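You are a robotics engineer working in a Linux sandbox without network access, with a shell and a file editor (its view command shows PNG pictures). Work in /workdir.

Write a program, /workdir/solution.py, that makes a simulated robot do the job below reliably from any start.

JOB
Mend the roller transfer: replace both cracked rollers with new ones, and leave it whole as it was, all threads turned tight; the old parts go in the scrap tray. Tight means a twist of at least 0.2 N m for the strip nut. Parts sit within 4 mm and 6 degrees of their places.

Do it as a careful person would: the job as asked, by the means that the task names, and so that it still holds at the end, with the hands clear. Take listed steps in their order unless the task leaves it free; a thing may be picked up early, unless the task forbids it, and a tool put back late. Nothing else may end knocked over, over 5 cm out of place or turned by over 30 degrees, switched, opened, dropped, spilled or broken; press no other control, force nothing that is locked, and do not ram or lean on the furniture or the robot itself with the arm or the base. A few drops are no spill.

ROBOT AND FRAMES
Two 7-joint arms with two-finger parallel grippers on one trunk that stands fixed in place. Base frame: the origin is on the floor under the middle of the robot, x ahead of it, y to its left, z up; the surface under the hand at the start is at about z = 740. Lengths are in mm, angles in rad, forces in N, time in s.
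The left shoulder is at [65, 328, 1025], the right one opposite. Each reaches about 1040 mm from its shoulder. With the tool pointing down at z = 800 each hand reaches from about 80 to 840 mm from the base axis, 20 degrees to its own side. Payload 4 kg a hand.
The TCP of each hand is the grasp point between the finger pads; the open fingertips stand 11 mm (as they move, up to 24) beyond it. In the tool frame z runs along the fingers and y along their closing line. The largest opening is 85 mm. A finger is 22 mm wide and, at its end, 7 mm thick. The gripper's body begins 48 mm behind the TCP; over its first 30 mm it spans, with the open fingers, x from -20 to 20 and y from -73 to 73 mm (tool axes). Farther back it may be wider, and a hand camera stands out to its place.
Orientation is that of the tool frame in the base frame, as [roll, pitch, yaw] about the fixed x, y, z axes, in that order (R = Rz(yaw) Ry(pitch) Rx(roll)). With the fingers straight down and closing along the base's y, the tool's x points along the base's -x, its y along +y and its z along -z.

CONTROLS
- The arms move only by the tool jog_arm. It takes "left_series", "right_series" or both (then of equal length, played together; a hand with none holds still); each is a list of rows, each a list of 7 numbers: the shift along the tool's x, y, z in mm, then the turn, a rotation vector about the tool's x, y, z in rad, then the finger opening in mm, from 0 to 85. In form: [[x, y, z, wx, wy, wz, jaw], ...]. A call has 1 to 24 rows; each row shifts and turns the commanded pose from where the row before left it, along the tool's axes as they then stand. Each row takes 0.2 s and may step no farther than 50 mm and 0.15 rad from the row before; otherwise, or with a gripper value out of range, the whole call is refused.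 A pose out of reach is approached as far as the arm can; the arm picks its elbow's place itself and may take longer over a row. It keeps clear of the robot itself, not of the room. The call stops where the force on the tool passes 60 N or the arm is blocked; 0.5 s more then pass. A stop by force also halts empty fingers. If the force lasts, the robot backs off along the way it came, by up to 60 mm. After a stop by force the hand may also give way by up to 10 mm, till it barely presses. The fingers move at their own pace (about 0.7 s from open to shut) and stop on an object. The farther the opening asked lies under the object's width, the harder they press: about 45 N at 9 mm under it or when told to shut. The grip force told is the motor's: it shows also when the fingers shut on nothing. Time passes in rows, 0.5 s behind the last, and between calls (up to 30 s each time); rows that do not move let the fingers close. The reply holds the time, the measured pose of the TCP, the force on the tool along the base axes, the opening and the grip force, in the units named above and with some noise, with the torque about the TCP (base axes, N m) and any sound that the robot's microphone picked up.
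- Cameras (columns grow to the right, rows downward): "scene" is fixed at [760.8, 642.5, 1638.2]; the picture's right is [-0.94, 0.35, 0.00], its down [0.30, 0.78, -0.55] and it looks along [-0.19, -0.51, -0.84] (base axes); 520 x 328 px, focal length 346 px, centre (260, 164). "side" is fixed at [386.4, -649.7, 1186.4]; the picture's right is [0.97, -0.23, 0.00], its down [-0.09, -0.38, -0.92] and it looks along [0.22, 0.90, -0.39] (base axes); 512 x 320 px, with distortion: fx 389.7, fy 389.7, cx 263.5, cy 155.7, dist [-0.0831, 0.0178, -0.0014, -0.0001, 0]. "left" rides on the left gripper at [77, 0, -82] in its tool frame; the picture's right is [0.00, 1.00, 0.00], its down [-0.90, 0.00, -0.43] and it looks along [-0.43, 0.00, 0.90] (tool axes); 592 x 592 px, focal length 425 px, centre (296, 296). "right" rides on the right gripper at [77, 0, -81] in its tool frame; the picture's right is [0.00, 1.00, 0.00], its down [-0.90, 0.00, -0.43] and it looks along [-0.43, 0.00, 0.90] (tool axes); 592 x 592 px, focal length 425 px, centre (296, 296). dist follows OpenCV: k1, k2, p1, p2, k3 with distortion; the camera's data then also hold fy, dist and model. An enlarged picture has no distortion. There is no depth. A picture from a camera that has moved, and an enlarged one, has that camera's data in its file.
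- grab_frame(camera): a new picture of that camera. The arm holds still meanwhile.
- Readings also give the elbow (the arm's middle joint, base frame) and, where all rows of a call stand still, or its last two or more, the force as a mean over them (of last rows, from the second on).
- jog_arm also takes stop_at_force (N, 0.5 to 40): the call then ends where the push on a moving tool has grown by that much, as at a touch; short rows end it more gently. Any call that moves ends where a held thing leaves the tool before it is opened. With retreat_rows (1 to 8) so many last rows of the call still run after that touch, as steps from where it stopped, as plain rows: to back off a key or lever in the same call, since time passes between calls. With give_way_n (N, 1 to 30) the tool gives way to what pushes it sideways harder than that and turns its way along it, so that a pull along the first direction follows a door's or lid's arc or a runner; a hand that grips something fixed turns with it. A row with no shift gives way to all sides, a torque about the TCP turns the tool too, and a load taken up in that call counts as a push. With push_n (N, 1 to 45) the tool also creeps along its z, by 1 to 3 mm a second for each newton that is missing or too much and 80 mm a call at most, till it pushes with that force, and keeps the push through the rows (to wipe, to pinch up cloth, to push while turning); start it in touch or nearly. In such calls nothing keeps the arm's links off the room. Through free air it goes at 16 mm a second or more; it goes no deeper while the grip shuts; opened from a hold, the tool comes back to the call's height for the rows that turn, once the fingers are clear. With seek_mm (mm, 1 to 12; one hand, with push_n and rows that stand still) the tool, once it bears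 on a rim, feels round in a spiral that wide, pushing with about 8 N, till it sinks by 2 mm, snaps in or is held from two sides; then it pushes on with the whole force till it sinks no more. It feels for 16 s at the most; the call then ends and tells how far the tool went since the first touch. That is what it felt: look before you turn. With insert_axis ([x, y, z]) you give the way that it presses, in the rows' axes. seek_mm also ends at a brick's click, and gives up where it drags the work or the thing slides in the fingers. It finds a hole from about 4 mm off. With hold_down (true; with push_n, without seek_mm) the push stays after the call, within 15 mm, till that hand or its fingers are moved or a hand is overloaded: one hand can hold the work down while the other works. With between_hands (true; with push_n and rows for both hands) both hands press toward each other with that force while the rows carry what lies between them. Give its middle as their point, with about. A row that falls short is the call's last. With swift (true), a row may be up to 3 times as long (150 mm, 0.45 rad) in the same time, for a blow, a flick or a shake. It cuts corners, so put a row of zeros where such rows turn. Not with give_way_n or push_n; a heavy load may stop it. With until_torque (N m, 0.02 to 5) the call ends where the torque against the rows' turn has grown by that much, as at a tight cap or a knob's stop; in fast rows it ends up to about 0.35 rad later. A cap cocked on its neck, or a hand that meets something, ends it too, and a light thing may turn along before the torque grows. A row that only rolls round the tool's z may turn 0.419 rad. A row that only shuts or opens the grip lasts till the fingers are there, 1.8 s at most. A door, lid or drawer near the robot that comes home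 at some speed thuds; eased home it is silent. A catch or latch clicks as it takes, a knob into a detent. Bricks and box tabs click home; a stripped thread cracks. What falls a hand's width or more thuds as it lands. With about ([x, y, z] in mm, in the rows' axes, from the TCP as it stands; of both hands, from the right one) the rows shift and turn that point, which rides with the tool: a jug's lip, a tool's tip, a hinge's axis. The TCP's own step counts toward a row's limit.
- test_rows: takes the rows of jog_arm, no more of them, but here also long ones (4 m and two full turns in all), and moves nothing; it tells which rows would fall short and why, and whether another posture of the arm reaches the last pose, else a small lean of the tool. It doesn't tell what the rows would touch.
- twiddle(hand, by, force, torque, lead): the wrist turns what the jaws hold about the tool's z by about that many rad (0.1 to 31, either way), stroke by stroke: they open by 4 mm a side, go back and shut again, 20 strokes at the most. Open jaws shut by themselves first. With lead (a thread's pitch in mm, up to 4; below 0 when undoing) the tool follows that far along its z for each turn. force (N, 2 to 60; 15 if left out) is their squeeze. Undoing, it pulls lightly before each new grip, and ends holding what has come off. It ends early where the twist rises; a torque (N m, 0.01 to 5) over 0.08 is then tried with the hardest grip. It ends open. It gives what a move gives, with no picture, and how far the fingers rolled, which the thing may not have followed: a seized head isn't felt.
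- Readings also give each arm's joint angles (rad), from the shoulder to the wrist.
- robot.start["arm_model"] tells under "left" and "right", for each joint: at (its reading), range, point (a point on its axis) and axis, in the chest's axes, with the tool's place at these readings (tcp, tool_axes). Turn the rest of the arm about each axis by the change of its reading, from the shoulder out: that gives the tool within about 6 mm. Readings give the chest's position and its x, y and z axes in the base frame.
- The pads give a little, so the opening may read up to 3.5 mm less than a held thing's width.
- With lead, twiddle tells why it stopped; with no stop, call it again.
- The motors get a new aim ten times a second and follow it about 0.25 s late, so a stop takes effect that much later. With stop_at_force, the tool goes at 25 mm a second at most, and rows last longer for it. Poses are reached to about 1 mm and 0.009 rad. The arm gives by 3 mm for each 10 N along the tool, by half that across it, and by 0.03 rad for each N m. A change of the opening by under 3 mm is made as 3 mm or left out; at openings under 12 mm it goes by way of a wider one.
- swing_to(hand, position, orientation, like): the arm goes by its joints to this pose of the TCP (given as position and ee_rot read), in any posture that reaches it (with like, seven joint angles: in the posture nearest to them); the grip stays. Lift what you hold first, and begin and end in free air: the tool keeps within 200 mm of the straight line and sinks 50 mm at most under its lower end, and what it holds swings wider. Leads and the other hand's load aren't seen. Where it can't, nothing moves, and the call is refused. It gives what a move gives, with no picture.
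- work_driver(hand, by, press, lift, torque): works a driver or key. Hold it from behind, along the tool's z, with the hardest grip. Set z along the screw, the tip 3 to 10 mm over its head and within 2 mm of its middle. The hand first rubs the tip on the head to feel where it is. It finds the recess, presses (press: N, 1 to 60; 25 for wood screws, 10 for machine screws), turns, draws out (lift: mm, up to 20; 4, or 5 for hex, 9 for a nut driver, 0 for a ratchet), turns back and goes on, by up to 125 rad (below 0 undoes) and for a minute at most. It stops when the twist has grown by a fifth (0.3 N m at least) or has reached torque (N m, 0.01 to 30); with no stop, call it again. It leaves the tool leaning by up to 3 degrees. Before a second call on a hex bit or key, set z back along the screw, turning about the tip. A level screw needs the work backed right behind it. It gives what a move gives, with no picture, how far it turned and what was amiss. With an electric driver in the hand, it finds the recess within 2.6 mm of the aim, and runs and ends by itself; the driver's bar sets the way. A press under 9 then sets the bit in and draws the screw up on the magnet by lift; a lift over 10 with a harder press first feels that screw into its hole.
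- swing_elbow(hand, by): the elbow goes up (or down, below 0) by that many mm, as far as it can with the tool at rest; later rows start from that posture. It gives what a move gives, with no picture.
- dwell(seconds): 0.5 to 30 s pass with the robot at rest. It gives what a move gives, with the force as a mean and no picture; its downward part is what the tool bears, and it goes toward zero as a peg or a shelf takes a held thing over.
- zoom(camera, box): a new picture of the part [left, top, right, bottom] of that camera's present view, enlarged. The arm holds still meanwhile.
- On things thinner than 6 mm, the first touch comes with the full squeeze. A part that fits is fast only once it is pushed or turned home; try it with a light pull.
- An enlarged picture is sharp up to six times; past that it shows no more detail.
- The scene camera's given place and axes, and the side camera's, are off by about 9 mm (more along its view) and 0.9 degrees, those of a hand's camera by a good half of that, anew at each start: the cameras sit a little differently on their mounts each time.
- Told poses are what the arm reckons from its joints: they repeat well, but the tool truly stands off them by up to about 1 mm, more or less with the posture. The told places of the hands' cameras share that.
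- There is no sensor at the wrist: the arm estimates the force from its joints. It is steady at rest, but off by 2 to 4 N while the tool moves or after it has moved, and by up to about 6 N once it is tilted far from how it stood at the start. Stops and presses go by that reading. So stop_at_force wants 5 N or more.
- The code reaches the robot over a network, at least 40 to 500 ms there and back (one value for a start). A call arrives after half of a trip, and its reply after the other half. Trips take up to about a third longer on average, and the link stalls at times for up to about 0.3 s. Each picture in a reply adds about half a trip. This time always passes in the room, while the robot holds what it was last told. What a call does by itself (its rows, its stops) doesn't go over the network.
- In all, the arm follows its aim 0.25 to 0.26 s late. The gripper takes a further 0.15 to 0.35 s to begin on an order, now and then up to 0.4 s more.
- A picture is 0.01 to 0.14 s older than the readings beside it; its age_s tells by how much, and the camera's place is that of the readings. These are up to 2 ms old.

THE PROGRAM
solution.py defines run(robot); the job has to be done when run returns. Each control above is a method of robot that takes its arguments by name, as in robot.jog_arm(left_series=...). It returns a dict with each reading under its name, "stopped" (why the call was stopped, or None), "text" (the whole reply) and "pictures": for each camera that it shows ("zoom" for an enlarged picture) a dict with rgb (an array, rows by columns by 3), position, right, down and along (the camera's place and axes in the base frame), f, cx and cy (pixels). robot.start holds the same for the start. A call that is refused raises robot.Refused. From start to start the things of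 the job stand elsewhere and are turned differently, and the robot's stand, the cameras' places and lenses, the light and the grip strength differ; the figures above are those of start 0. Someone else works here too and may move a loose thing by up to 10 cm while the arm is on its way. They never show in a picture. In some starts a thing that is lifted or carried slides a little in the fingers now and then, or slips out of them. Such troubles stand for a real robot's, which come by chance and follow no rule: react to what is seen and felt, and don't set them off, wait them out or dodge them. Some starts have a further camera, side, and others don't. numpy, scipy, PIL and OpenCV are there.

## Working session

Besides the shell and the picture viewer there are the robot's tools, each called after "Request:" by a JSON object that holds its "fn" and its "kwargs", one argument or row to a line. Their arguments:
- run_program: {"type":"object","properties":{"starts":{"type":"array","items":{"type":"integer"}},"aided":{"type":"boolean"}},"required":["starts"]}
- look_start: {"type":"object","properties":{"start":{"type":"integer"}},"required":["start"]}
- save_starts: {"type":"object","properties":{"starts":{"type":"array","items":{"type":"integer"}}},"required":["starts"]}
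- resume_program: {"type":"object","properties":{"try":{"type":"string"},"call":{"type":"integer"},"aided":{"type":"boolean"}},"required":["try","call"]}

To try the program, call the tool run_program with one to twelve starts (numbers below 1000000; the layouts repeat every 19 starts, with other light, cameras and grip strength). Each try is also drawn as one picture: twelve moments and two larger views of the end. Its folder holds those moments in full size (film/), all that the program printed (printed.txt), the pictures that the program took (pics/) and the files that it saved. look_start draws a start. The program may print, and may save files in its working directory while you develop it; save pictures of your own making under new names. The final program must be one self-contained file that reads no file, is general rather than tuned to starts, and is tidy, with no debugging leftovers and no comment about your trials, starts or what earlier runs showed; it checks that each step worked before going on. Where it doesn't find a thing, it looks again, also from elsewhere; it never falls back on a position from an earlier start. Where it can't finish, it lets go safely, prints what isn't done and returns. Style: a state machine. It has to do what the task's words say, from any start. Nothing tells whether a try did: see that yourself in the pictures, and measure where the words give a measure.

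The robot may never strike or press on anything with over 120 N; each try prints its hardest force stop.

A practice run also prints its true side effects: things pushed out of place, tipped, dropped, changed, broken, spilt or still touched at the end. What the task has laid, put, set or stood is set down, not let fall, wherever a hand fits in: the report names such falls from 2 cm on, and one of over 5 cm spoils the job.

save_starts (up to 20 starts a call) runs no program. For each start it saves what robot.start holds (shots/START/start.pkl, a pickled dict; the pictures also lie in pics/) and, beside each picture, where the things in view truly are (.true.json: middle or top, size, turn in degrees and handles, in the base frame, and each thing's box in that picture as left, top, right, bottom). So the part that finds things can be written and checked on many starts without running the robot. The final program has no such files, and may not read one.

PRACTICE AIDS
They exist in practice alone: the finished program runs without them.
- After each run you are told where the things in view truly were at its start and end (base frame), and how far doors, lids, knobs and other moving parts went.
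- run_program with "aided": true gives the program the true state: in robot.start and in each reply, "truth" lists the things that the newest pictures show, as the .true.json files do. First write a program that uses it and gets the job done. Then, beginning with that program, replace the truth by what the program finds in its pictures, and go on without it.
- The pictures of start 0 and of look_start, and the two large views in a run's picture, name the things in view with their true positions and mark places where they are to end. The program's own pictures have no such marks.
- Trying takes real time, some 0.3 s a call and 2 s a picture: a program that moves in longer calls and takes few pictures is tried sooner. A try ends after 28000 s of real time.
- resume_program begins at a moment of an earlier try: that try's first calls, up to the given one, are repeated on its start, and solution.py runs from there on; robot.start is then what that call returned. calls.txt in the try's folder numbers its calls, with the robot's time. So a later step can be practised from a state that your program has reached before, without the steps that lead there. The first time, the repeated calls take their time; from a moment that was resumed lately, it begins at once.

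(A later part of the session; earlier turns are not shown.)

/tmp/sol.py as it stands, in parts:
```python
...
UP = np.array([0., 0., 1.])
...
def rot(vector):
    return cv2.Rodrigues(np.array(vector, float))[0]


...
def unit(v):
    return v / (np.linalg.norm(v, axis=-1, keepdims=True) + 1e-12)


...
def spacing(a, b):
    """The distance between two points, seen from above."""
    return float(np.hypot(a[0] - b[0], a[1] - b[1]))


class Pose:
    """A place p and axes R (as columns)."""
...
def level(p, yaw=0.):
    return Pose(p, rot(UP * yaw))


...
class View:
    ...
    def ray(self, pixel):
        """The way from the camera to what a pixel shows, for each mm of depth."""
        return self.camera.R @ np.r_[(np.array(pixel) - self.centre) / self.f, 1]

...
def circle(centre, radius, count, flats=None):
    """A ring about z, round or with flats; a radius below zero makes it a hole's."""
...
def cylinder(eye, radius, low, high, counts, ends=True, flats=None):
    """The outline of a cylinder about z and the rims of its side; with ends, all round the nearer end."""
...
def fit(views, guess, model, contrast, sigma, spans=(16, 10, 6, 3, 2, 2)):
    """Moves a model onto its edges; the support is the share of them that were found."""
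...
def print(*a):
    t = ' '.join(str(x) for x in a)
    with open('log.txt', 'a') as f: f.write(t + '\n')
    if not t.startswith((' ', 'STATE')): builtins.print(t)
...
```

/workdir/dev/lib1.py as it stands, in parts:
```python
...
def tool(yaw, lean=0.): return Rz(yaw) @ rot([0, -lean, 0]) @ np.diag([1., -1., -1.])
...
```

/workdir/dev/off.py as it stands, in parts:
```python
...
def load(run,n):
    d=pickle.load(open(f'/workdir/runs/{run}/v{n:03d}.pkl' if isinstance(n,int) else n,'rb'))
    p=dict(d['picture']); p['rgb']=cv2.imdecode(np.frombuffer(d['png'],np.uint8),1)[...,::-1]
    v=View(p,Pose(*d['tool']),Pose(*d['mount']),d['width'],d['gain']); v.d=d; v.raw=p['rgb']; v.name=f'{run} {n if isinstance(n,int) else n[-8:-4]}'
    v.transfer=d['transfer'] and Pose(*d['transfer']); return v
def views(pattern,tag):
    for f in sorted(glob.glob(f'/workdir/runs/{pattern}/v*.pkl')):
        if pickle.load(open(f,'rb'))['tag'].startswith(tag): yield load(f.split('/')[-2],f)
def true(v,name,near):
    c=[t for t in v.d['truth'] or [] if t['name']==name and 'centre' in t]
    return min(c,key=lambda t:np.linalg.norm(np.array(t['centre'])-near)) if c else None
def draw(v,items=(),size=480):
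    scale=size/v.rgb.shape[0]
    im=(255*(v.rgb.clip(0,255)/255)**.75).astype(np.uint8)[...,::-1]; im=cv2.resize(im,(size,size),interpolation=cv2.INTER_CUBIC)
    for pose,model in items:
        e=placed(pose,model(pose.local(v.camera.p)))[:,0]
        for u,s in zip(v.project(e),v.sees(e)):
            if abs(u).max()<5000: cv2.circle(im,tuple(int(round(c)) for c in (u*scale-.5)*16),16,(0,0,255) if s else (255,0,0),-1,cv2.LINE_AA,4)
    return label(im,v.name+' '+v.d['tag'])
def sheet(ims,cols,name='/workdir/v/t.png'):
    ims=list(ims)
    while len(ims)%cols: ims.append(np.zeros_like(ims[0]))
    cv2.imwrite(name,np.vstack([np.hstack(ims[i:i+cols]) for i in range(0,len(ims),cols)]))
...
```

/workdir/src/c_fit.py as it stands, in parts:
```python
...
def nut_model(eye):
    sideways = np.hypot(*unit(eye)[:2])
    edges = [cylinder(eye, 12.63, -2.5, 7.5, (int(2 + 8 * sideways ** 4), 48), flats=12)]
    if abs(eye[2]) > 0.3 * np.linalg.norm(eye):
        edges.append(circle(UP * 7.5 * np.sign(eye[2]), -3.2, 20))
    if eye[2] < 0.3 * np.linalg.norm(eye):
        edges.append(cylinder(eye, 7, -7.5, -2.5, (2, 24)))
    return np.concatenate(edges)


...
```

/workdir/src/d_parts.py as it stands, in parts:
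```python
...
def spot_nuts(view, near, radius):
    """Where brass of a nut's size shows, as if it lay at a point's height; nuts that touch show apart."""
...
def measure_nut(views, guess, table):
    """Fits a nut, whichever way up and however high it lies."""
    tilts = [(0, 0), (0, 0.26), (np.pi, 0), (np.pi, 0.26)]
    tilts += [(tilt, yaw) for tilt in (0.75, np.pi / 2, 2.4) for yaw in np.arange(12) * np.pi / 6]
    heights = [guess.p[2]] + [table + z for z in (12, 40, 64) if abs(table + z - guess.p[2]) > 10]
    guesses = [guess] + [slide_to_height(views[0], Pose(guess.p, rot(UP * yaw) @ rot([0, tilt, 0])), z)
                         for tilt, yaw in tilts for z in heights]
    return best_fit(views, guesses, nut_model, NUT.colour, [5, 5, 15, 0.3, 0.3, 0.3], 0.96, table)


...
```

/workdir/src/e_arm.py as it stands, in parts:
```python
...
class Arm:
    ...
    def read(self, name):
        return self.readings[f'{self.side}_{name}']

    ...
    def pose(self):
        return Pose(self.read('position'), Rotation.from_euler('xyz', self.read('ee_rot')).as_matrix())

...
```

```bash
cd /workdir && cat dev/off.py dev/debug.py dev/chaos.py dev/ids.py /tmp/plan.py; cat build.sh; cat /tmp/nut1.py
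```

```text
# offline helpers
import pickle, glob, sys, time, os
for f in ('a_base','b_view','c_fit','d_parts','e_arm','f_job'): exec(open(f'/workdir/src/{f}.py').read())
np.set_printoptions(precision=2, suppress=True, linewidth=200)
def load(run,n):
    d=pickle.load(open(f'/workdir/runs/{run}/v{n:03d}.pkl' if isinstance(n,int) else n,'rb'))
    p=dict(d['picture']); p['rgb']=cv2.imdecode(np.frombuffer(d['png'],np.uint8),1)[...,::-1]
    v=View(p,Pose(*d['tool']),Pose(*d['mount']),d['width'],d['gain']); v.d=d; v.raw=p['rgb']; v.name=f'{run} {n if isinstance(n,int) else n[-8:-4]}'
    v.transfer=d['transfer'] and Pose(*d['transfer']); return v
def views(pattern,tag):
    for f in sorted(glob.glob(f'/workdir/runs/{pattern}/v*.pkl')):
        if pickle.load(open(f,'rb'))['tag'].startswith(tag): yield load(f.split('/')[-2],f)
def true(v,name,near):
    c=[t for t in v.d['truth'] or [] if t['name']==name and 'centre' in t]
    return min(c,key=lambda t:np.linalg.norm(np.array(t['centre'])-near)) if c else None
def draw(v,items=(),size=480):
    scale=size/v.rgb.shape[0]
    im=(255*(v.rgb.clip(0,255)/255)**.75).astype(np.uint8)[...,::-1]; im=cv2.resize(im,(size,size),interpolation=cv2.INTER_CUBIC)
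    for pose,model in items:
        e=placed(pose,model(pose.local(v.camera.p)))[:,0]
        for u,s in zip(v.project(e),v.sees(e)):
            if abs(u).max()<5000: cv2.circle(im,tuple(int(round(c)) for c in (u*scale-.5)*16),16,(0,0,255) if s else (255,0,0),-1,cv2.LINE_AA,4)
    return label(im,v.name+' '+v.d['tag'])
def sheet(ims,cols,name='/workdir/v/t.png'):
    ims=list(ims)
    while len(ims)%cols: ims.append(np.zeros_like(ims[0]))
    cv2.imwrite(name,np.vstack([np.hstack(ims[i:i+cols]) for i in range(0,len(ims),cols)]))
def label(im,t,y=16):
    im=im.copy(); cv2.putText(im,t,(4,y),0,0.5,(0,255,255),1); return im
def tw(p): return np.r_[p.p,np.degrees(rotvec(p.R))]
if __name__=='__main__' and len(sys.argv)>3 and sys.argv[0].endswith('off.py'):
    sheet([draw(load(a.split(':')[0],int(n)),size=int(sys.argv[2])) for a in sys.argv[3:] for n in a.split(':')[1].split(',')],int(sys.argv[1]))


# ================= DEBUG LAYER (development only)
import pickle, time, traceback, os
np.set_printoptions(precision=2, suppress=True, linewidth=200)
import builtins
def print(*a):
    t = ' '.join(str(x) for x in a)
    with open('log.txt', 'a') as f: f.write(t + '\n')
    if not t.startswith((' ', 'STATE')): builtins.print(t)
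DBG = dict(n=0, calls=0, truth=None, tag='')
def _tw(p): return np.r_[p.p, np.degrees(rotvec(p.R))]
class Tap:
    def __init__(s, robot): s._r = robot; s.start = robot.start; s.Refused = robot.Refused
    def __getattr__(s, name):
        f = getattr(s._r, name)
        def g(**k):
            DBG['calls'] += 1
            try: r = f(**k)
            except s.Refused as e: print('   REFUSED', name, e); raise
            if r.get('truth') is not None and name in ('grab_frame', 'zoom'): DBG['truth'] = r['truth']
            if 'time' in r: DBG['t'] = r['time']
            if name in ('jog_arm', 'swing_to'):
                h = k.get('hand') or ('left' if 'left_series' in k else 'right')
                base = ('time', 'left_', 'right_', 'chest', 'left j', 'right j')
                x = [l for l in r['text'].split('\n') if l and not l.startswith(base)]
                opts = {a: b for a, b in k.items() if not a.endswith('series') and a not in ('position', 'orientation', 'like', 'hand')}
                print(f"      #{DBG['calls']} t{r['time']:.0f} {h[0]} {name[:5]} n{len(k.get(h+'_series', []))} {opts or ''} p{r[h+'_position']} F{r[h+'_ft_force']} M{r[h+'_moment']} w{r[h+'_width']}/{r[h+'_finger_force']}", 'q', ' '.join('%.1f' % a for a in r[h+'_joint angles']), str(x)[:150] if x else '')
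            return r
        return g
def _wrap(cls, name, after=None, before=None):
    f = getattr(cls, name)
    def g(s, *a, **k):
        if before: before(s, *a, **k)
        r = f(s, *a, **k)
        if after: after(s, r, *a, **k)
        return r
    g.__name__ = name
    setattr(cls, name, g)
TRUE_NAME = {'nut': 'strip nut', 'strip': 'guide strip'}
def _true(kind, p):
    c = [t for t in DBG['truth'] or [] if t['name'] == TRUE_NAME.get(kind, kind) and 'centre' in t]
    if not c: return ''
    t = min(c, key=lambda t: np.linalg.norm(np.array(t['centre']) - p))
    return f"err {p - t['centre']} yaw {t['yaw']} tilt {t['tilt']}"
def _saved(arm, view, picture):
    DBG['n'] += 1; n = 'v%03d' % DBG['n']
    pickle.dump(dict(picture={k: v for k, v in picture.items() if k != 'rgb'}, png=cv2.imencode('.png', picture['rgb'][..., ::-1])[1].tobytes(), tool=(view.tool.p, view.tool.R), mount=(arm.mount.p, arm.mount.R), width=view.width, gain=arm.gain, truth=DBG['truth'], tag=DBG['tag'], side=arm.side,
                     hold=arm.part and (arm.hold.p, arm.hold.R), transfer=arm.transfer and (arm.transfer.p, arm.transfer.R)), open(n + '.pkl', 'wb'))
    print(f"    {n} #{DBG['calls']} {arm.side[0]} {DBG['tag']} f{view.f:.0f} at {view.tool.p}")
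_wrap(Arm, 'view_of', _saved)
_wrap(Arm, 'measure_hold', lambda s, r: print('    HOLD', s.part, r, s.hold.p, 'pitch %.2f yaw %.2f' % (np.degrees(np.arcsin((s.pose @ s.hold).R[2, 0])), np.degrees(np.arcsin(s.hold.R[1, 0]))), _true(s.part.kind.name, (s.pose @ s.hold).p)), lambda s: DBG.update(tag='hold ' + s.part.kind.name))
_wrap(Arm, 'settle', lambda s, r, goal: print('    SETTLED', s.pose.twist_to(goal) * [1, 1, 1, 57.3, 57.3, 57.3]))
_wrap(Job, 'calibrate_camera', lambda s, r, arm: print('    CAL', arm.side, _tw(arm.transfer), CAMERA_MOUNT.twist_to(arm.mount) * [1, 1, 1, 57.3, 57.3, 57.3], arm.gain), lambda s, arm: DBG.update(tag='cal'))
_wrap(Job, 'look_closely', lambda s, r, part, *a, **k: print('    SEEN', part, r and r.p, r and 'tilt %.0f' % np.degrees(np.arccos(min(r.R[2, 2], 1))), r and _true(part.kind.name, r.p)), lambda s, part, *a, **k: DBG.update(tag='close ' + part.kind.name))
_wrap(Job, 'overview', None, lambda s, *a, **k: DBG.update(tag='overview'))
_wrap(Job, 'locate_tray', lambda s, r, *a: print('    TRAY', r, _tw(s.tray), _true('scrap tray', s.tray.p + UP * 20)))
_wrap(Job, 'lower', lambda s, r, arm, pose: print('    LOWERED', arm.part, round(r, 1)))
_wrap(Job, 'note_seat', lambda s, r, arm, tool: print('    SEAT', arm.part, (tool @ arm.hold).p - arm.transfer.at(arm.part.seat.p)))
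_wrap(Job, 'screw_on', None, lambda s: print('    STROKES', s.plan_strokes(s.arm, s.seat_of(s.arm, s.part))))
_wrap(Job, 'free_place', lambda s, r, arm: print('    PLACE', s.transfer.local(r.p), 'yaw %.0f' % np.degrees(r.yaw), 'tool z', arm.tool_for(r).R[:, 2]))
_wrap(Job, 'tighten', lambda s, r, arm, *a: print('    TIGHT', r, arm.read('moment')[2], arm.read('width')))
_wrap(Job, 'take', None, lambda s, arm, grip, short=0: print('    GRIP', arm.side, 'at', grip.tool.local(s.part.pose.p), 'yaw %.0f' % np.degrees(tool_yaw(grip.tool.R)), 'z', grip.tool.R[:, 2], grip.opening, 'short %.1f' % short))
_fit0 = best_fit
def best_fit(*a, **k):
    r = _fit0(*a, **k); print('      fit', len(a[0]), a[2].__name__, r.pose.p, 'up', r.pose.R[:, 2], 'yaw %.0f' % np.degrees(r.pose.yaw), round(r.support, 2)); return r
class Enough(Exception): pass
def _state(name):
    def before(s):
        DBG['job'] = s
        if DBG.get('t', 0) > DBG.get('cap', 1e9) and name == 'choose_step': raise Enough
        if name != 'choose_step': print(f"STATE {name} {s.part or ''} #{DBG['calls']} t{DBG.get('t', 0):.0f} wall {time.time() - DBG['t0']:.0f}")
    _wrap(Job, name, None, before)
for _n in [n for n in 'go_home choose_step back_off find_the_transfer calibrate find_the_tray look_for_part inspect take_off_nut take_out uncover fetch lay_right drag_clear park scrap insert grip_nut screw_on check_nut finish'.split() if hasattr(Job, n)]: _state(_n)
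def run(robot):
    DBG['t0'] = time.time()
    try: Job(DBG.get('wrap', lambda r: r)(Tap(robot))).run()
    except Enough: print('time cap', [(str(p), p.state) for p in DBG['job'].parts if p.state not in ('seated',)])
    except Exception: print(traceback.format_exc())


# ================= CHAOS LAYER (development only): lets held parts fall
class Chaos:
    def __init__(s, robot):
        s._r = robot; s.start = robot.start; s.Refused = robot.Refused
        seed = int(abs(sum(robot.start['right_position'])) * 10) + CHAOS_SEED
        s.rng = np.random.default_rng(seed); s.left = None; s.was = None; s.drops = Counter()
        s.chance, DBG['cap'] = chaos_plan(s.rng, robot.start)
        print('chaos', s.chance, DBG['cap'])
    def __getattr__(s, name): return getattr(s._r, name)
    def jog_arm(s, **k):
        job = DBG['job']; part = job.arm and job.arm.part
        if part and job.arm.hold is not s.was and s.left is None:
            p, most = s.chance.get(part.kind.name, (0, 0))
            s.left = s.rng.uniform(15, 330) if s.rng.random() < p and s.drops[part] < most else 1e9
        if not part: s.left = None; return s._r.jog_arm(**k)
        key = job.arm.side + '_series'; rows = k[key]
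        for i, row in enumerate(rows):
            s.left -= np.linalg.norm(row[:3])
            if s.left < 0:
                w = job.arm.read('width') + 7
                rows = [list(r) for r in rows[:i + 2]]
                for r in rows[max(i - 1, 0):]: r[6] = w
                s._r.jog_arm(**{**k, key: rows + [[0] * 6 + [w]] * 2})
                s._r.jog_arm(**{key: [[0, 0, -20, 0, 0, 0, w]]})
                r = dict(s._r.jog_arm(**{key: [[0] * 6 + [0]]}))
                r['stopped'] = 'chaos'; s.drops[part] += 1; s.left = None
                print('chaos drops', part, 'at', job.transfer.local(r[job.arm.side + '_position']).round())
                return r
        return s._r.jog_arm(**k)
DBG['wrap'] = Chaos
Job.TRIES = 30
_fetch = Job.fetch
def fetch(s):
    part = s.part
    if DBG.get('drag') and not getattr(part, 'dragged', 0) and part.pose.p[2] < s.table + part.kind.rest + 4:
        part.dragged = 1
        if s.locate(part, s.worker(part)): return s.drag_clear
    return _fetch(s)
Job.fetch = fetch

IDS = {0: [419, 347, 1074, 448, -104, 1056], 1: [444, 121, 1046, 478, -260, 1068], 2: [408, 212, 1088, 434, -151, 1054], 3: [506, 197, 1029, 438, -140, 1062], 4: [527, 245, 1021, 439, -137, 1084], 5: [434, 153, 1053, 419, -191, 1092], 6: [433, 155, 1067, 402, -223, 1111], 7: [513, 407, 1013, 448, -104, 1078], 8: [452, 302, 1035, 529, -124, 1030], 9: [472, 413, 1009, 455, -62, 1092], 10: [492, 232, 1061, 519, -160, 1041], 11: [454, 298, 1060, 439, -139, 1096], 12: [419, 189, 1096, 465, -283, 1078], 13: [469, 275, 1021, 506, -200, 1046], 14: [437, 143, 1069, 423, -182, 1090], 15: [462, 285, 1054, 446, -113, 1098], 16: [406, 216, 1096, 438, -142, 1078], 17: [440, 132, 1085, 494, -226, 1013], 18: [433, 156, 1102, 429, -167, 1107]}
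def start_id(start):
    k = np.r_[start['left_position'], start['right_position']]; return min(IDS, key=lambda s: np.linalg.norm(k - IDS[s]))
CHAOS_SEED = 2
def chaos_plan(rng, start):
    s = start_id(start)
    if s in (0, 1, 5, 8, 14): return {'nut': (0.85, 6)}, 1400
    if s in (6, 13, 16): return {'strip': (0.8, 5)}, 1400
    if s in (11, 17, 18): return {'white roller': (0.8, 4), 'cracked roller': (0.8, 4)}, 1400
    DBG['drag'] = True
    return {'white roller': (0.9, 1), 'cracked roller': (0.9, 1)}, 1400
#!/bin/bash
# build.sh [debug [extra.py]]
cd /workdir
cat src/a_base.py src/b_view.py src/c_fit.py src/d_parts.py src/e_arm.py src/f_job.py > /tmp/sol.py
if [ "$1" = debug ]; then cat dev/debug.py >> /tmp/sol.py; fi
if [ -n "$2" ]; then cat "$2" >> /tmp/sol.py; fi
python3 -m py_compile /tmp/sol.py && cp /tmp/sol.py solution.py && wc -l solution.py
python3 -m pyflakes solution.py 2>/dev/null
exec(open('/workdir/dev/off.py').read())
vs=list(views('013_*','close nut'))
seqs=[(vs[i-1],vs[i],vs[i+1],vs[i+2]) for i in range(1,len(vs)-2) if vs[i].f>500 and vs[i+2].f>500 and vs[i+1].f<500 and vs[i].tool.R[2,2]<-0.94 ]
done=Counter(); out=[]
for full,z1,full2,z2 in seqs:
    ray=z1.ray(np.array(z1.rgb.shape[:2])/2); 
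    ts=[t for t in z1.d['truth'] if t['name']=='strip nut' and 'centre' in t]
    if not ts: continue
    t=min(ts,key=lambda t:np.linalg.norm(np.cross(unit(ray),np.array(t['centre'])-z1.camera.p)))
    key=(z1.name.split()[0],tuple(t['centre']),z1.d['side'])
    done[key]+=1
    if done[key]>(12 if t['tilt']>80 else 1): continue
    table=z1.transfer.p[2]
    g=level(z1.camera.p+ray*(table+np.random.choice([7,60])-z1.camera.p[2])/ray[2])
    c=spot_nuts(full,g.p,200); g2=min(c,key=lambda p:spacing(p.p,g.p))
    t0=time.time(); r=measure_nut([z1],g2,table); dt=time.time()-t0
    if r.support<0.96 or abs(np.degrees(np.arccos(r.pose.R[2,2]))-t["tilt"])>4 or np.linalg.norm(r.pose.p-t['centre'])>3:
        r2=measure_nut([z1,z2],r.pose,table)
        print(z1.name,len(c),'%.1f'%spacing(g.p,g2.p),'z %.0f tilt %d'%(t['centre'][2]-740,t['tilt']),'| err',r.pose.p-t['centre'],'tilt %.0f sup %.2f col %.2f'%(np.degrees(np.arccos(r.pose.R[2,2])),r.support,colour_share(z1,r.pose,nut_model,'brass')),'%.1fs'%dt,'| err',r2.pose.p-t['centre'],'tilt %.0f sup %.2f'%(np.degrees(np.arccos(r2.pose.R[2,2])),r2.support))
print(len(done))
for run,n in (('013_start3',46),('013_start3',54),('013_start3',48),('013_start8',79),('013_start8',85),('013_start8',82)):
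    v=load(run,n); 
    for z in (747,800): print(run,n,z,[ (p.p[:2]).round().tolist() for p in spot_nuts(v,np.array([500,50,z]),320)],[t['centre'] for t in v.d['truth'] if t['name']=='strip nut'])
```

```bash
cd /workdir && for s in 0 8 14; do echo == $s; grep -v '^      #' runs/014_start$s/log.txt | grep -B7 'SEEN nut.*tilt 180' | cut -c1-190 | head -32; done
```

```text
== 0
    v160 #641 l close nut f425 at [542.74 151.12 963.55]
    v161 #643 l close nut f425 at [514.74  91.49 963.05]
    v162 #644 l close nut f2566 at [514.76  91.32 963.09]
      fit 1 nut_model [501.75  73.07 743.49] up [ 0.01 -0.02  1.  ] yaw -12 0.83
    v163 #646 l close nut f425 at [496.19  -2.83 867.28]
    v164 #647 l close nut f2566 at [495.94  -3.06 867.23]
      fit 2 nut_model [502.26  73.01 743.01] up [ 0.   -0.01  1.  ] yaw -15 0.59
    SEEN nut (x -69, y +0) [502.26  73.01 743.01] tilt 1 err [-0.74  1.01 -3.99] yaw 180.0 tilt 180
STATE fetch nut (x -69, y +0) #647 t1325 wall 2284
    v165 #649 l close nut f425 at [496.21  73.42 892.71]
    v166 #650 l close nut f2566 at [496.29  73.23 892.53]
      fit 1 nut_model [502.32  72.71 742.95] up [0.01 0.   1.  ] yaw 14 0.82
    v167 #652 l close nut f425 at [496.84  -2.81 867.85]
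    v168 #653 l close nut f2566 at [496.69  -2.89 867.73]
      fit 2 nut_model [502.32  72.74 743.9 ] up [-0. -0.  1.] yaw 14 0.8
    SEEN nut (x -69, y +0) [502.32  72.74 743.9 ] tilt 0 err [-0.68  0.74 -3.1 ] yaw 180.0 tilt 180
--
STATE look_for_part nut (x -69, y +0) #660 t1357 wall 2324
    v169 #662 l close nut f425 at [511.82  98.72 892.56]
    v170 #663 l close nut f2566 at [511.99  98.83 892.37]
      fit 1 nut_model [512.27  87.65 742.9 ] up [0.01 0.   1.  ] yaw 7 0.81
    v171 #665 l close nut f425 at [506.08  12.06 867.24]
    v172 #666 l close nut f2566 at [505.96  11.96 867.05]
      fit 2 nut_model [512.44  87.75 743.85] up [ 0.03 -0.    1.  ] yaw 7 0.76
    SEEN nut (x -69, y +0) [512.44  87.75 743.85] tilt 2 err [-0.56  0.75 -3.15] yaw -158.0 tilt 180
STATE fetch nut (x -69, y +0) #666 t1362 wall 2340
    v173 #668 l close nut f425 at [505.9   88.02 891.82]
    v174 #669 l close nut f2566 at [506.07  87.72 891.84]
      fit 1 nut_model [512.29  87.83 742.79] up [0.01 0.01 1.  ] yaw 7 0.79
    v175 #671 l close nut f425 at [505.35  11.46 866.73]
    v176 #672 l close nut f2566 at [505.97  11.38 866.83]
      fit 2 nut_model [512.57  87.93 743.19] up [-0.   -0.01  1.  ] yaw 7 0.77
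== 8
STATE fetch nut (x +69, y +0) #391 t867 wall 1660
    v104 #395 l close nut f425 at [325.91   7.25 893.56]
    v105 #396 l close nut f2566 at [325.92   7.35 893.66]
      fit 1 nut_model [331.73   5.67 742.72] up [ 0.01 -0.    1.  ] yaw 19 0.81
    v106 #398 l close nut f425 at [325.   -70.37 867.42]
    v107 #399 l close nut f2566 at [325.09 -70.28 867.42]
      fit 2 nut_model [331.68   5.65 742.43] up [ 0. -0.  1.] yaw 19 0.83
    SEEN nut (x +69, y +0) [331.68   5.65 742.43] tilt 0 err [-0.32 -0.35 -4.57] yaw 154.0 tilt 180
--
    v108 #408 l close nut f425 at [523.84  32.9  941.6 ]
    v109 #410 l close nut f425 at [471.61  33.14 941.82]
    v110 #411 l close nut f2566 at [471.8   33.31 941.72]
      fit 1 nut_model [458.7   34.02 742.87] up [ 0. -0.  1.] yaw 1 0.82
    v111 #413 l close nut f425 at [451.95 -42.41 866.73]
    v112 #414 l close nut f2566 at [451.97 -42.35 866.8 ]
      fit 2 nut_model [458.86  34.01 742.94] up [0.01 0.   1.  ] yaw 4 0.8
    SEEN nut (x +69, y +0) [458.86  34.01 742.94] tilt 0 err [-0.14  0.01 -4.06] yaw 136.0 tilt 180
STATE fetch nut (x +69, y +0) #414 t921 wall 1766
    v113 #416 l close nut f425 at [452.03  33.36 892.5 ]
    v114 #417 l close nut f2566 at [452.02  33.38 892.4 ]
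      fit 1 nut_model [458.81  33.79 742.96] up [0. 0. 1.] yaw 1 0.78
    v115 #419 l close nut f425 at [451.14 -43.19 866.33]
    v116 #420 l close nut f2566 at [451.78 -42.8  866.65]
      fit 2 nut_model [458.86  33.78 743.34] up [0. 0. 1.] yaw 1 0.79
    SEEN nut (x +69, y +0) [458.86  33.78 743.34] tilt 0 err [-0.14 -0.22 -3.66] yaw 136.0 tilt 180
--
    v123 #449 r close nut f425 at [380.56  -1.82 892.39]
    v124 #451 r close nut f425 at [399.13 -39.22 893.16]
    v125 #452 r close nut f2566 at [399.05 -38.96 893.25]
      fit 1 nut_model [404.67 -40.14 742.  ] up [ 0.01 -0.    1.  ] yaw 7 0.8
    v126 #454 r close nut f425 at [398.89  36.39 865.95]
    v127 #455 r close nut f2566 at [399.    36.31 866.03]
== 14
    v142 #546 l close nut f425 at [316.05  -4.58 894.08]
    v143 #548 l close nut f425 at [292.16  -9.14 893.87]
    v144 #549 l close nut f2566 at [292.16  -9.13 893.77]
      fit 1 nut_model [299.28  -9.19 743.35] up [ 0.01 -0.    1.  ] yaw -4 0.81
    v145 #551 l close nut f425 at [293.76 -85.94 868.24]
    v146 #552 l close nut f2566 at [293.79 -85.73 868.23]
      fit 2 nut_model [299.26  -9.19 743.12] up [-0. -0.  1.] yaw -4 0.79
    SEEN nut (x -69, y +0) [299.26  -9.19 743.12] tilt 0 err [-0.74 -0.19 -3.88] yaw 101.0 tilt 180
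STATE fetch nut (x -69, y +0) #552 t1259 wall 2106
    v147 #556 r close nut f425 at [293.23 -10.94 893.81]
    v148 #557 r close nut f2566 at [293.21 -10.85 893.72]
      fit 1 nut_model [300.13  -8.13 742.9 ] up [ 0.   -0.01  1.  ] yaw -5 0.8
    v149 #559 r close nut f425 at [293.44  66.37 866.25]
    v150 #560 r close nut f2566 at [293.44  66.38 866.25]
      fit 2 nut_model [300.07  -8.2  742.57] up [-0.  0.  1.] yaw -5 0.81
    SEEN nut (x -69, y +0) [300.07  -8.2  742.57] tilt 0 err [ 0.07  0.8  -4.43] yaw 101.0 tilt 180
--
STATE look_for_part nut (x -69, y +0) #567 t1310 wall 2169
    v151 #569 r close nut f425 at [428.29 -37.41 893.37]
    v152 #570 r close nut f2566 at [428.26 -37.51 893.19]
      fit 1 nut_model [417.02 -34.48 742.26] up [0. 0. 1.] yaw 4 0.81
    v153 #572 r close nut f425 at [409.98  41.59 865.73]
    v154 #573 r close nut f2566 at [410.13  41.52 865.98]
      fit 2 nut_model [417.05 -34.51 742.45] up [0. 0. 1.] yaw 4 0.8
    SEEN nut (x -69, y +0) [417.05 -34.51 742.45] tilt 0 err [ 0.05  0.49 -4.55] yaw -131.0 tilt 180
STATE fetch nut (x -69, y +0) #573 t1319 wall 2193
    v155 #575 r close nut f425 at [410.39 -33.64 894.22]
    v156 #576 r close nut f2566 at [410.47 -33.9  893.78]
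      fit 1 nut_model [416.89 -34.35 742.63] up [0.01 0.   1.  ] yaw 4 0.79
    v157 #578 r close nut f425 at [409.8   41.84 866.58]
    v158 #579 r close nut f2566 at [409.77  41.82 866.65]
      fit 2 nut_model [417.1  -34.38 742.62] up [-0.  0.  1.] yaw 4 0.79
```

```bash
cd /workdir && cat > /tmp/ud.py <<'E'
exec(open('/workdir/dev/off.py').read())
ims=[]
for run,ns in (('014_start0',(166,168)),('014_start8',(105,107)),('014_start14',(148,150))):
    for n in ns:
        v=load(run,n); t=true(v,'strip nut',v.camera.p+v.ray(np.array(v.rgb.shape[:2])/2)*240)
        p=Pose(t['centre'],rot([0,np.pi,0]))
        f=fit([v],p,nut_model,'brass',[5,5,15,.3,.3,.3])
        print(run,n,t,f.pose.p,f.support)
        ims.append(draw(v,[(f.pose,nut_model)],400))
sheet(ims,3)
E
python3 /tmp/ud.py
```

```text
014_start0 166 {'name': 'strip nut', 'centre': [503.0, 72.0, 747.0], 'size': [26.0, 26.0, 15.0], 'yaw': 180.0, 'tilt': 180, 'foot_top_z': [740.0, 755.0]} [502.42  72.72 748.31] 0.7146428282809468
014_start0 168 {'name': 'strip nut', 'centre': [503.0, 72.0, 747.0], 'size': [26.0, 26.0, 15.0], 'yaw': 180.0, 'tilt': 180, 'foot_top_z': [740.0, 755.0]} [502.18  72.9  748.61] 0.7011021228937002
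014_start8 105 {'name': 'strip nut', 'centre': [332.0, 6.0, 747.0], 'size': [26.0, 26.0, 15.0], 'yaw': 154.0, 'tilt': 180, 'foot_top_z': [740.0, 755.0]} [331.8    5.65 747.92] 0.7256637168141593
014_start8 107 {'name': 'strip nut', 'centre': [332.0, 6.0, 747.0], 'size': [26.0, 26.0, 15.0], 'yaw': 154.0, 'tilt': 180, 'foot_top_z': [740.0, 755.0]} [331.65   5.66 747.39] 0.7076923076923077
014_start14 148 {'name': 'strip nut', 'centre': [300.0, -9.0, 747.0], 'size': [26.0, 26.0, 15.0], 'yaw': 101.0, 'tilt': 180, 'foot_top_z': [740.0, 755.0]} [300.16  -8.21 747.99] 0.6909090909090909
014_start14 150 {'name': 'strip nut', 'centre': [300.0, -9.0, 747.0], 'size': [26.0, 26.0, 15.0], 'yaw': 101.0, 'tilt': 180, 'foot_top_z': [740.0, 755.0]} [299.97  -8.41 747.22] 0.6825396825396826
```

View /workdir/v/t.png

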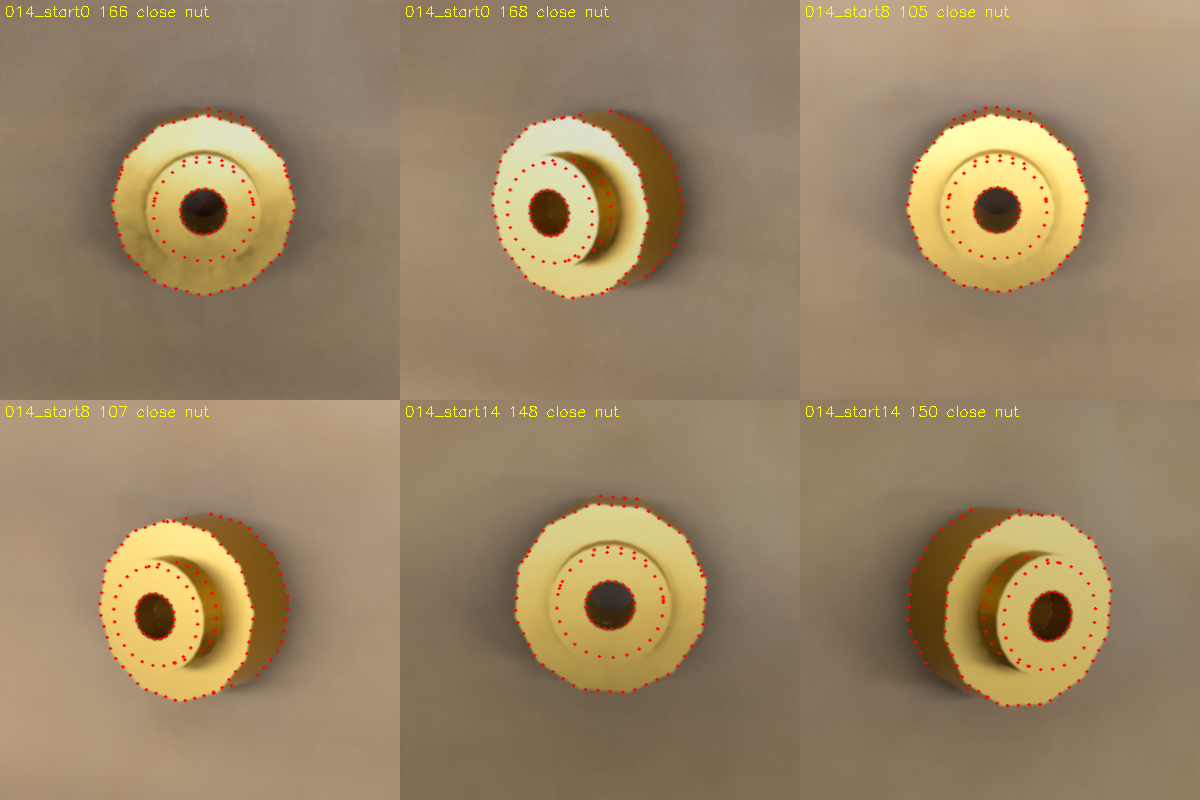

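```bash
cd /workdir && cat > /tmp/ud.py <<'E'
exec(open('/workdir/dev/off.py').read())
def mk(r,hole=3.2,neck=-2.5):
    def nut_model(eye):
        sideways = np.hypot(*unit(eye)[:2])
        edges = [cylinder(eye, 12.63, neck, 7.5, (int(2 + 8 * sideways ** 4), 48), flats=12)]
        if abs(eye[2]) > 0.3 * np.linalg.norm(eye):
            edges.append(circle(UP * 7.5 * np.sign(eye[2]), -hole, 20))
        if eye[2] < 0.3 * np.linalg.norm(eye):
            edges.append(cylinder(eye, r, -7.5, neck, (2, 24)))
        return np.concatenate(edges)
    return nut_model
vs=[load(run,n) for run,ns in (('014_start0',(166,168)),('014_start8',(105,107)),('014_start14',(148,150))) for n in ns]
for r in (7,7.4,7.6,7.8,8,8.2,8.5):
  out=[]
  for v in vs:
    t=true(v,'strip nut',v.camera.p+v.ray(np.array(v.rgb.shape[:2])/2)*240)
    p=Pose(t['centre'],rot([0,np.pi,0]))
    f=fit([v],p,mk(r),'brass',[5,5,15,.3,.3,.3]); out.append(f.support)
  print(r,np.array(out))
E
python3 /tmp/ud.py
```

```text
7 [0.71 0.7  0.73 0.71 0.69 0.68]
7.4 [0.74 0.72 0.74 0.72 0.74 0.7 ]
7.6 [0.74 0.75 0.78 0.76 0.74 0.72]
7.8 [0.93 0.87 0.96 0.89 0.94 0.85]
8 [0.79 0.85 0.97 0.89 0.94 0.85]
8.2 [0.7  0.84 0.89 0.88 0.88 0.85]
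8.5 [0.57 0.79 0.86 0.75 0.82 0.73]
```

```bash
cd /workdir && sed -i 's/edges.append(cylinder(eye, 7, -7.5, -2.5, (2, 24)))/edges.append(cylinder(eye, 7.9, -7.5, -2.5, (2, 24)))/' src/c_fit.py && sed -i 's/\[5, 5, 15, 0.3, 0.3, 0.3\], 0.96, table)/[5, 5, 15, 0.3, 0.3, 0.3], 0.96, table + 4.5)/' src/d_parts.py && cat > /tmp/nut2.py <<'E'
exec(open('/workdir/dev/off.py').read())
vs=list(views(sys.argv[1],'close nut'))
done=Counter(); n=0
for i in range(1,len(vs)-2):
    full,z1,full2,z2=vs[i-1:i+3]
    if not (z1.f>500 and full.f<500 and z1.tool.R[2,2]<-0.9 and abs(z1.tool.R[2,1])<0.2): continue
    two = z2.f>500 and full2.f<500 and abs(z2.tool.R[2,1])>0.2
    ray=z1.ray(np.array(z1.rgb.shape[:2])/2); 
    ts=[t for t in z1.d['truth'] if t['name']=='strip nut' and 'centre' in t]
    if not ts: continue
    t=min(ts,key=lambda t:np.linalg.norm(np.cross(unit(ray),np.array(t['centre'])-z1.camera.p)))
    key=(z1.name.split()[0],tuple(t['centre']),z1.d['side'])
    done[key]+=1
    if done[key]>1: continue
    table=z1.transfer.p[2]
    g=level(z1.camera.p+ray*(table+np.random.choice([7,60])-z1.camera.p[2])/ray[2])
    c=spot_nuts(full,g.p,200)
    if not c: print(z1.name,'no spot',t); continue
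    g2=min(c,key=lambda p:spacing(p.p,g.p)); n+=1
    t0=time.time(); r=measure_nut([z1],g2,table); dt=time.time()-t0
    if r.support<0.96 or abs(np.degrees(np.arccos(r.pose.R[2,2]))-t["tilt"])>4 or np.linalg.norm(r.pose.p-t['centre'])>3 or t['tilt']>20:
        s='%s z %.0f tilt %d | err %s tilt %.0f sup %.2f %.1fs'%(z1.name,t['centre'][2]-740,t['tilt'],r.pose.p-t['centre'],np.degrees(np.arccos(r.pose.R[2,2])),r.support,dt)
        if two:
            r2=measure_nut([z1,z2],r.pose,table)
            s+='| err %s tilt %.0f sup %.2f'%(r2.pose.p-t['centre'],np.degrees(np.arccos(r2.pose.R[2,2])),r2.support)
        print(s,flush=True)
print(n)
E
(python3 /tmp/nut2.py '014_*' > /tmp/o14.txt &  python3 /tmp/nut2.py '013_*' > /tmp/o13.txt; wait); cat /tmp/o14.txt /tmp/o13.txt
```

```text
Still running in the background as job /tmp/bash_jobs.1000/ea1c0065d477 (pid 5544).bash:  5551 Killed                     python3 /tmp/nut2.py '013_*' > /tmp/o13.txt
```

```bash
cd /workdir && cat /tmp/o14.txt; free -m
```

```text
014_start0 v036 z 13 tilt 0 | err [-1.35 -0.46  0.26] tilt 11 sup 0.71 2.5s| err [0.09 0.19 1.27] tilt 1 sup 0.58
014_start0 v110 z 18 tilt 90 | err [-0.    1.1   1.22] tilt 92 sup 0.93 4.0s| err [-0.02  1.06  1.04] tilt 92 sup 0.52
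014_start0 v162 z 7 tilt 180 | err [-1.11  0.95  1.98] tilt 179 sup 0.87 4.3s| err [-0.74  1.04  0.89] tilt 179 sup 0.65
014_start0 v170 z 7 tilt 180 | err [-0.62  0.69  1.27] tilt 179 sup 0.89 3.6s| err [-0.43  0.76  1.78] tilt 179 sup 0.87
014_start0 v178 z 7 tilt 180 | err [-0.52  0.71  1.23] tilt 179 sup 0.92 2.6s| err [-0.4   0.74  1.14] tilt 180 sup 0.90
014_start14 v029 z 11 tilt 47 | err [ 0.09  1.11 -0.71] tilt 47 sup 0.78 2.6s| err [0.24 1.12 0.15] tilt 47 sup 0.72
014_start14 v036 z 18 tilt 90 | err [0.82 0.32 3.  ] tilt 92 sup 0.75 2.0s| err [0.67 0.91 1.74] tilt 94 sup 0.46
014_start14 v054 z 18 tilt 90 | err [-0.1  -0.06  3.13] tilt 91 sup 0.83 3.1s| err [-0.67 -0.03  0.5 ] tilt 91 sup 0.51
014_start14 v119 z 12 tilt 90 | err [0.69 0.48 2.12] tilt 90 sup 0.90 2.8s| err [0.24 0.43 0.43] tilt 90 sup 0.86
014_start14 v144 z 7 tilt 180 | err [-0.58 -0.2   1.84] tilt 180 sup 0.95 2.7s| err [-0.76 -0.2   1.09] tilt 180 sup 0.90
014_start14 v148 z 7 tilt 180 | err [0.19 0.79 1.14] tilt 180 sup 0.95 2.7s| err [0.07 0.8  0.56] tilt 180 sup 0.89
               total        used        free      shared  buff/cache   available
Mem:            3984        2332        1700          13         151        1652
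Swap:              0           0           0
```

```bash
cd /workdir && grep -v '^      ' runs/014_start14/log.txt | grep -n 'met something' ; grep -v '^      ' runs/014_start14/log.txt | grep -v '^    v' | grep -B16 -A6 'met something' | cut -c1-170 | head -70
```

```text
203:fetch: the fingers met something on their way to the white roller
214:fetch: the fingers met something on their way to the white roller
    SETTLED [ 0.6   0.27  0.07 -0.03 -0.08  0.09]
    LOWERED white roller (x +0, y +66) 0.5
STATE look_for_part white roller (x +0, y +66) #258 t659 wall 1171
    SEEN white roller (x +0, y +66) [571.3   16.56 777.75] tilt 0 err [0.3  0.56 0.75] yaw -90.0 tilt 11
STATE fetch white roller (x +0, y +22) #262 t663 wall 1178
    SEEN white roller (x +0, y +22) [401.9  -10.81 753.16] tilt 1 err [-0.1   0.19  0.16] yaw 1.0 tilt 27
    GRIP right at [ 0.  0. 18.] yaw 90 z [ 0.  0. -1.] 37.0 short 0.0
STATE insert white roller (x +0, y +22) #270 t678 wall 1197
    HOLD white roller (x +0, y +22) True [ 0.95 -0.47 19.61] pitch 0.08 yaw 0.28 err [1.31 0.1  2.09] yaw -90.0 tilt 25
    SETTLED [ 0.04  0.14 -0.2   0.1   0.04  0.34]
    LOWERED white roller (x +0, y +22) 0.9
STATE look_for_part white roller (x +0, y +22) #280 t694 wall 1219
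    SEEN white roller (x +0, y +22) [569.8  -27.56 777.76] tilt 0 err [0.8  0.44 0.76] yaw -90.0 tilt 34
STATE fetch white roller (x +0, y -22) #284 t700 wall 1227
    SEEN white roller (x +0, y -22) [319.14 -48.64 753.34] tilt 0 err [0.14 0.36 0.34] yaw 0.0 tilt 27
    GRIP right at [ 0.  0. 18.] yaw 90 z [ 0.  0. -1.] 37.0 short 0.0
fetch: the fingers met something on their way to the white roller
STATE back_off white roller (x +0, y -22) #290 t711 wall 1241
STATE look_for_part white roller (x +0, y -22) #292 t719 wall 1248
    SEEN white roller (x +0, y -22) [319.28 -48.69 753.22] tilt 1 err [0.28 0.31 0.22] yaw 0.0 tilt 27
STATE fetch white roller (x +0, y -22) #296 t722 wall 1255
    SEEN white roller (x +0, y -22) [319.15 -48.57 753.16] tilt 0 err [0.15 0.43 0.16] yaw 0.0 tilt 27
    GRIP right at [ 0.  0. 18.] yaw 90 z [ 0.  0. -1.] 37.0 short 0.0
fetch: the fingers met something on their way to the white roller
STATE back_off white roller (x +0, y -22) #302 t732 wall 1267
STATE look_for_part white roller (x +0, y -22) #304 t740 wall 1273
    SEEN white roller (x +0, y -22) [319.14 -48.65 753.25] tilt 1 err [0.14 0.35 0.25] yaw 0.0 tilt 27
STATE fetch white roller (x +0, y -22) #308 t744 wall 1281
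    SEEN white roller (x +0, y -22) [319.08 -48.77 753.17] tilt 0 err [0.08 0.23 0.17] yaw 0.0 tilt 27
STATE lay_right white roller (x +0, y -22) #312 t748 wall 1291
```

```bash
cd /workdir && grep -E '^      #(28[7-9]|29[0-2]|30[0-4]|31[3-9]|32[0-4]) ' runs/014_start14/log.txt | cut -c1-260; grep -v '^      ' runs/014_start14/log.txt | grep -v '^    v' | grep -A8 'STATE lay_right white roller (x +0, y -22)' | cut -c1-170 | head -12;  grep PLACE runs/014_start14/log.txt | head -12
```

```text
      #287 t705 r jog_a n4  p[392.4, -53.7, 872.7] F[1.3, -0.4, 0.7] M[0.08, 0.23, -0.15] w84.8/0.0 q -0.3 1.3 -1.5 1.5 0.7 1.4 0.3 
      #289 t708 r jog_a n8  p[317.9, -49.3, 799.2] F[1.1, -0.2, -0.7] M[0.0, 0.15, 0.03] w37.2/0.1 q 0.1 1.0 -1.2 2.0 1.1 1.0 -0.3 
      #290 t711 r jog_a n10 {'stop_at_force': 7.0} p[318.7, -48.5, 776.8] F[-0.8, 0.5, 2.1] M[0.02, -0.09, 0.0] w37.2/0.2 q 0.1 1.0 -1.2 2.0 1.2 1.0 -0.3 ["stopped in row 10 (right hand): the force on the tool changed by as much as was asked; the commanded pos
      #291 t717 r jog_a n24 {'stop_at_force': 15} p[318.0, -49.7, 848.5] F[-0.6, 1.1, -0.1] M[-0.1, 0.01, -0.11] w37.2/0.2 q 0.0 0.9 -1.3 2.0 1.0 1.1 -0.2 
      #292 t719 r jog_a n6 {'stop_at_force': 15} p[317.9, -50.0, 866.3] F[-0.1, 1.0, 2.2] M[-0.05, 0.08, -0.21] w37.2/0.0 q 0.0 0.9 -1.3 2.0 0.9 1.1 -0.2 
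      #301 t729 r jog_a n8  p[318.1, -49.2, 799.8] F[-2.1, 0.8, 0.3] M[0.0, -0.16, -0.11] w37.2/0.0 q 0.1 1.0 -1.2 2.0 1.1 1.0 -0.3 
      #302 t732 r jog_a n10 {'stop_at_force': 7.0} p[318.8, -48.9, 775.7] F[-1.4, -0.4, 0.6] M[0.04, -0.06, -0.11] w37.2/0.1 q 0.1 1.0 -1.1 2.0 1.2 1.0 -0.4 ["stopped in row 10 (right hand): the force on the tool changed by as much as was asked; the commanded 
      #303 t738 r jog_a n24 {'stop_at_force': 15} p[319.1, -49.1, 848.0] F[-0.9, 1.4, -0.6] M[-0.08, 0.02, -0.1] w37.2/0.1 q 0.1 0.9 -1.3 2.0 1.0 1.1 -0.2 
      #304 t740 r jog_a n6 {'stop_at_force': 15} p[318.5, -49.1, 865.6] F[-1.7, 1.0, 0.7] M[-0.12, -0.25, -0.18] w37.2/0.0 q 0.0 0.9 -1.3 2.0 1.0 1.1 -0.2 
      #313 t752 r jog_a n12  p[354.9, -48.5, 1035.2] F[-0.2, 0.2, -0.5] M[-0.01, -0.05, -0.02] w85.2/0.1 q 0.1 0.3 -1.1 1.8 0.6 1.2 -1.4 
      #315 t756 r jog_a n15  p[318.8, -49.1, 799.2] F[-2.3, 0.5, 0.1] M[-0.07, -0.12, -0.04] w37.6/0.0 q 0.6 0.6 -0.4 2.0 0.4 0.6 -2.8 
      #316 t759 r jog_a n10 {'stop_at_force': 7.0} p[318.7, -48.7, 771.6] F[-2.2, 0.4, 0.6] M[-0.03, -0.22, -0.03] w37.6/0.2 q 0.7 0.6 -0.2 2.1 0.3 0.5 -2.7 
      #317 t760 r jog_a n1  p[318.7, -48.9, 771.7] F[-1.8, 1.0, 1.1] M[-0.09, -0.17, 0.0] w25.6/51.1 q 0.7 0.6 -0.2 2.1 0.3 0.5 -2.7 
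      #318 t763 r jog_a n10 {'stop_at_force': 25} p[319.1, -49.3, 800.7] F[-1.7, 1.1, -1.5] M[-0.19, -0.14, -0.19] w25.6/50.2 q 0.6 0.6 -0.2 2.0 0.3 0.6 -2.7 
      #319 t764 r jog_a n3  p[318.3, -48.8, 860.3] F[1.4, 1.8, -1.2] M[-0.2, 0.25, -0.13] w25.6/51.3 q 0.6 0.5 -0.3 2.0 0.2 0.7 -2.6 
      #320 t770 r jog_a n24  p[403.1, -13.0, 847.2] F[-1.7, 0.0, 0.5] M[0.09, -0.09, -0.01] w25.6/51.3 q 0.1 0.9 -1.1 1.7 0.9 1.1 0.1 
      #321 t771 r jog_a n2  p[403.1, -13.1, 796.0] F[-1.9, 0.6, 0.7] M[-0.01, -0.12, -0.1] w25.6/50.7 q 0.2 1.0 -1.0 1.7 1.0 1.0 0.0 
      #322 t774 r jog_a n10 {'stop_at_force': 7.0} p[402.8, -12.6, 770.8] F[-1.0, -0.2, 0.1] M[0.04, 0.07, -0.04] w25.6/51.2 q 0.2 1.0 -1.0 1.8 1.0 1.0 0.0 ["stopped in row 10 (right hand): the force on the tool changed by as much as was asked; the commanded p
      #323 t776 r jog_a n1  p[402.8, -12.6, 770.7] F[-0.7, -0.1, -0.3] M[0.07, 0.08, -0.04] w35.2/0.0 q 0.2 1.0 -1.0 1.8 1.0 1.0 0.0 
      #324 t778 r jog_a n6  p[403.3, -13.1, 805.1] F[-0.8, 1.0, 2.2] M[-0.09, 0.02, -0.05] w35.2/0.2 q 0.2 0.9 -1.0 1.7 0.9 1.0 0.0 
STATE lay_right white roller (x +0, y -22) #312 t748 wall 1291
    GRIP right at [ 0. -0. 18.] yaw -90 z [ 0.   -0.01 -1.  ] 37.0 short 0.0
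STATE park white roller (x +0, y -22) #319 t764 wall 1319
    PLACE [-166.   38.   13.] yaw 90 tool z [ 0. -0. -1.]
    LOWERED white roller (x +0, y -22) -0.9
STATE fetch white roller (x +0, y -22) #324 t778 wall 1347
    SEEN white roller (x +0, y -22) [402.33 -12.02 753.47] tilt 0 err [ 0.33 -0.02  0.47] yaw -180.0 tilt 27
    GRIP right at [ 0.  0. 18.] yaw 90 z [ 0.  0. -1.] 37.0 short 0.0
STATE insert white roller (x +0, y -22) #332 t793 wall 1374
    PLACE [-236.    48.     7.5] yaw 90 tool z [ 0.   -0.01 -1.  ]
    PLACE [-238.   -42.     7.5] yaw 0 tool z [-0.01 -0.   -1.  ]
    PLACE [-208.    2.    6.] yaw 90 tool z [-0.    0.29 -0.96]
    PLACE [-126.    2.    6.] yaw 90 tool z [-0.    0.29 -0.96]
    PLACE [-250.    2.   13.] yaw 90 tool z [ 0.  0. -1.]
    PLACE [-166.   38.   13.] yaw 90 tool z [ 0.  0. -1.]
    PLACE [-292.    12.     7.5] yaw 0 tool z [ 0.2   0.   -0.98]
    PLACE [-166.   38.   13.] yaw 90 tool z [ 0. -0. -1.]
    PLACE [-238.   -46.     7.5] yaw 0 tool z [ 0.78  0.01 -0.62]
    PLACE [-238.    46.     7.5] yaw 0 tool z [ 0.39  0.   -0.92]
```

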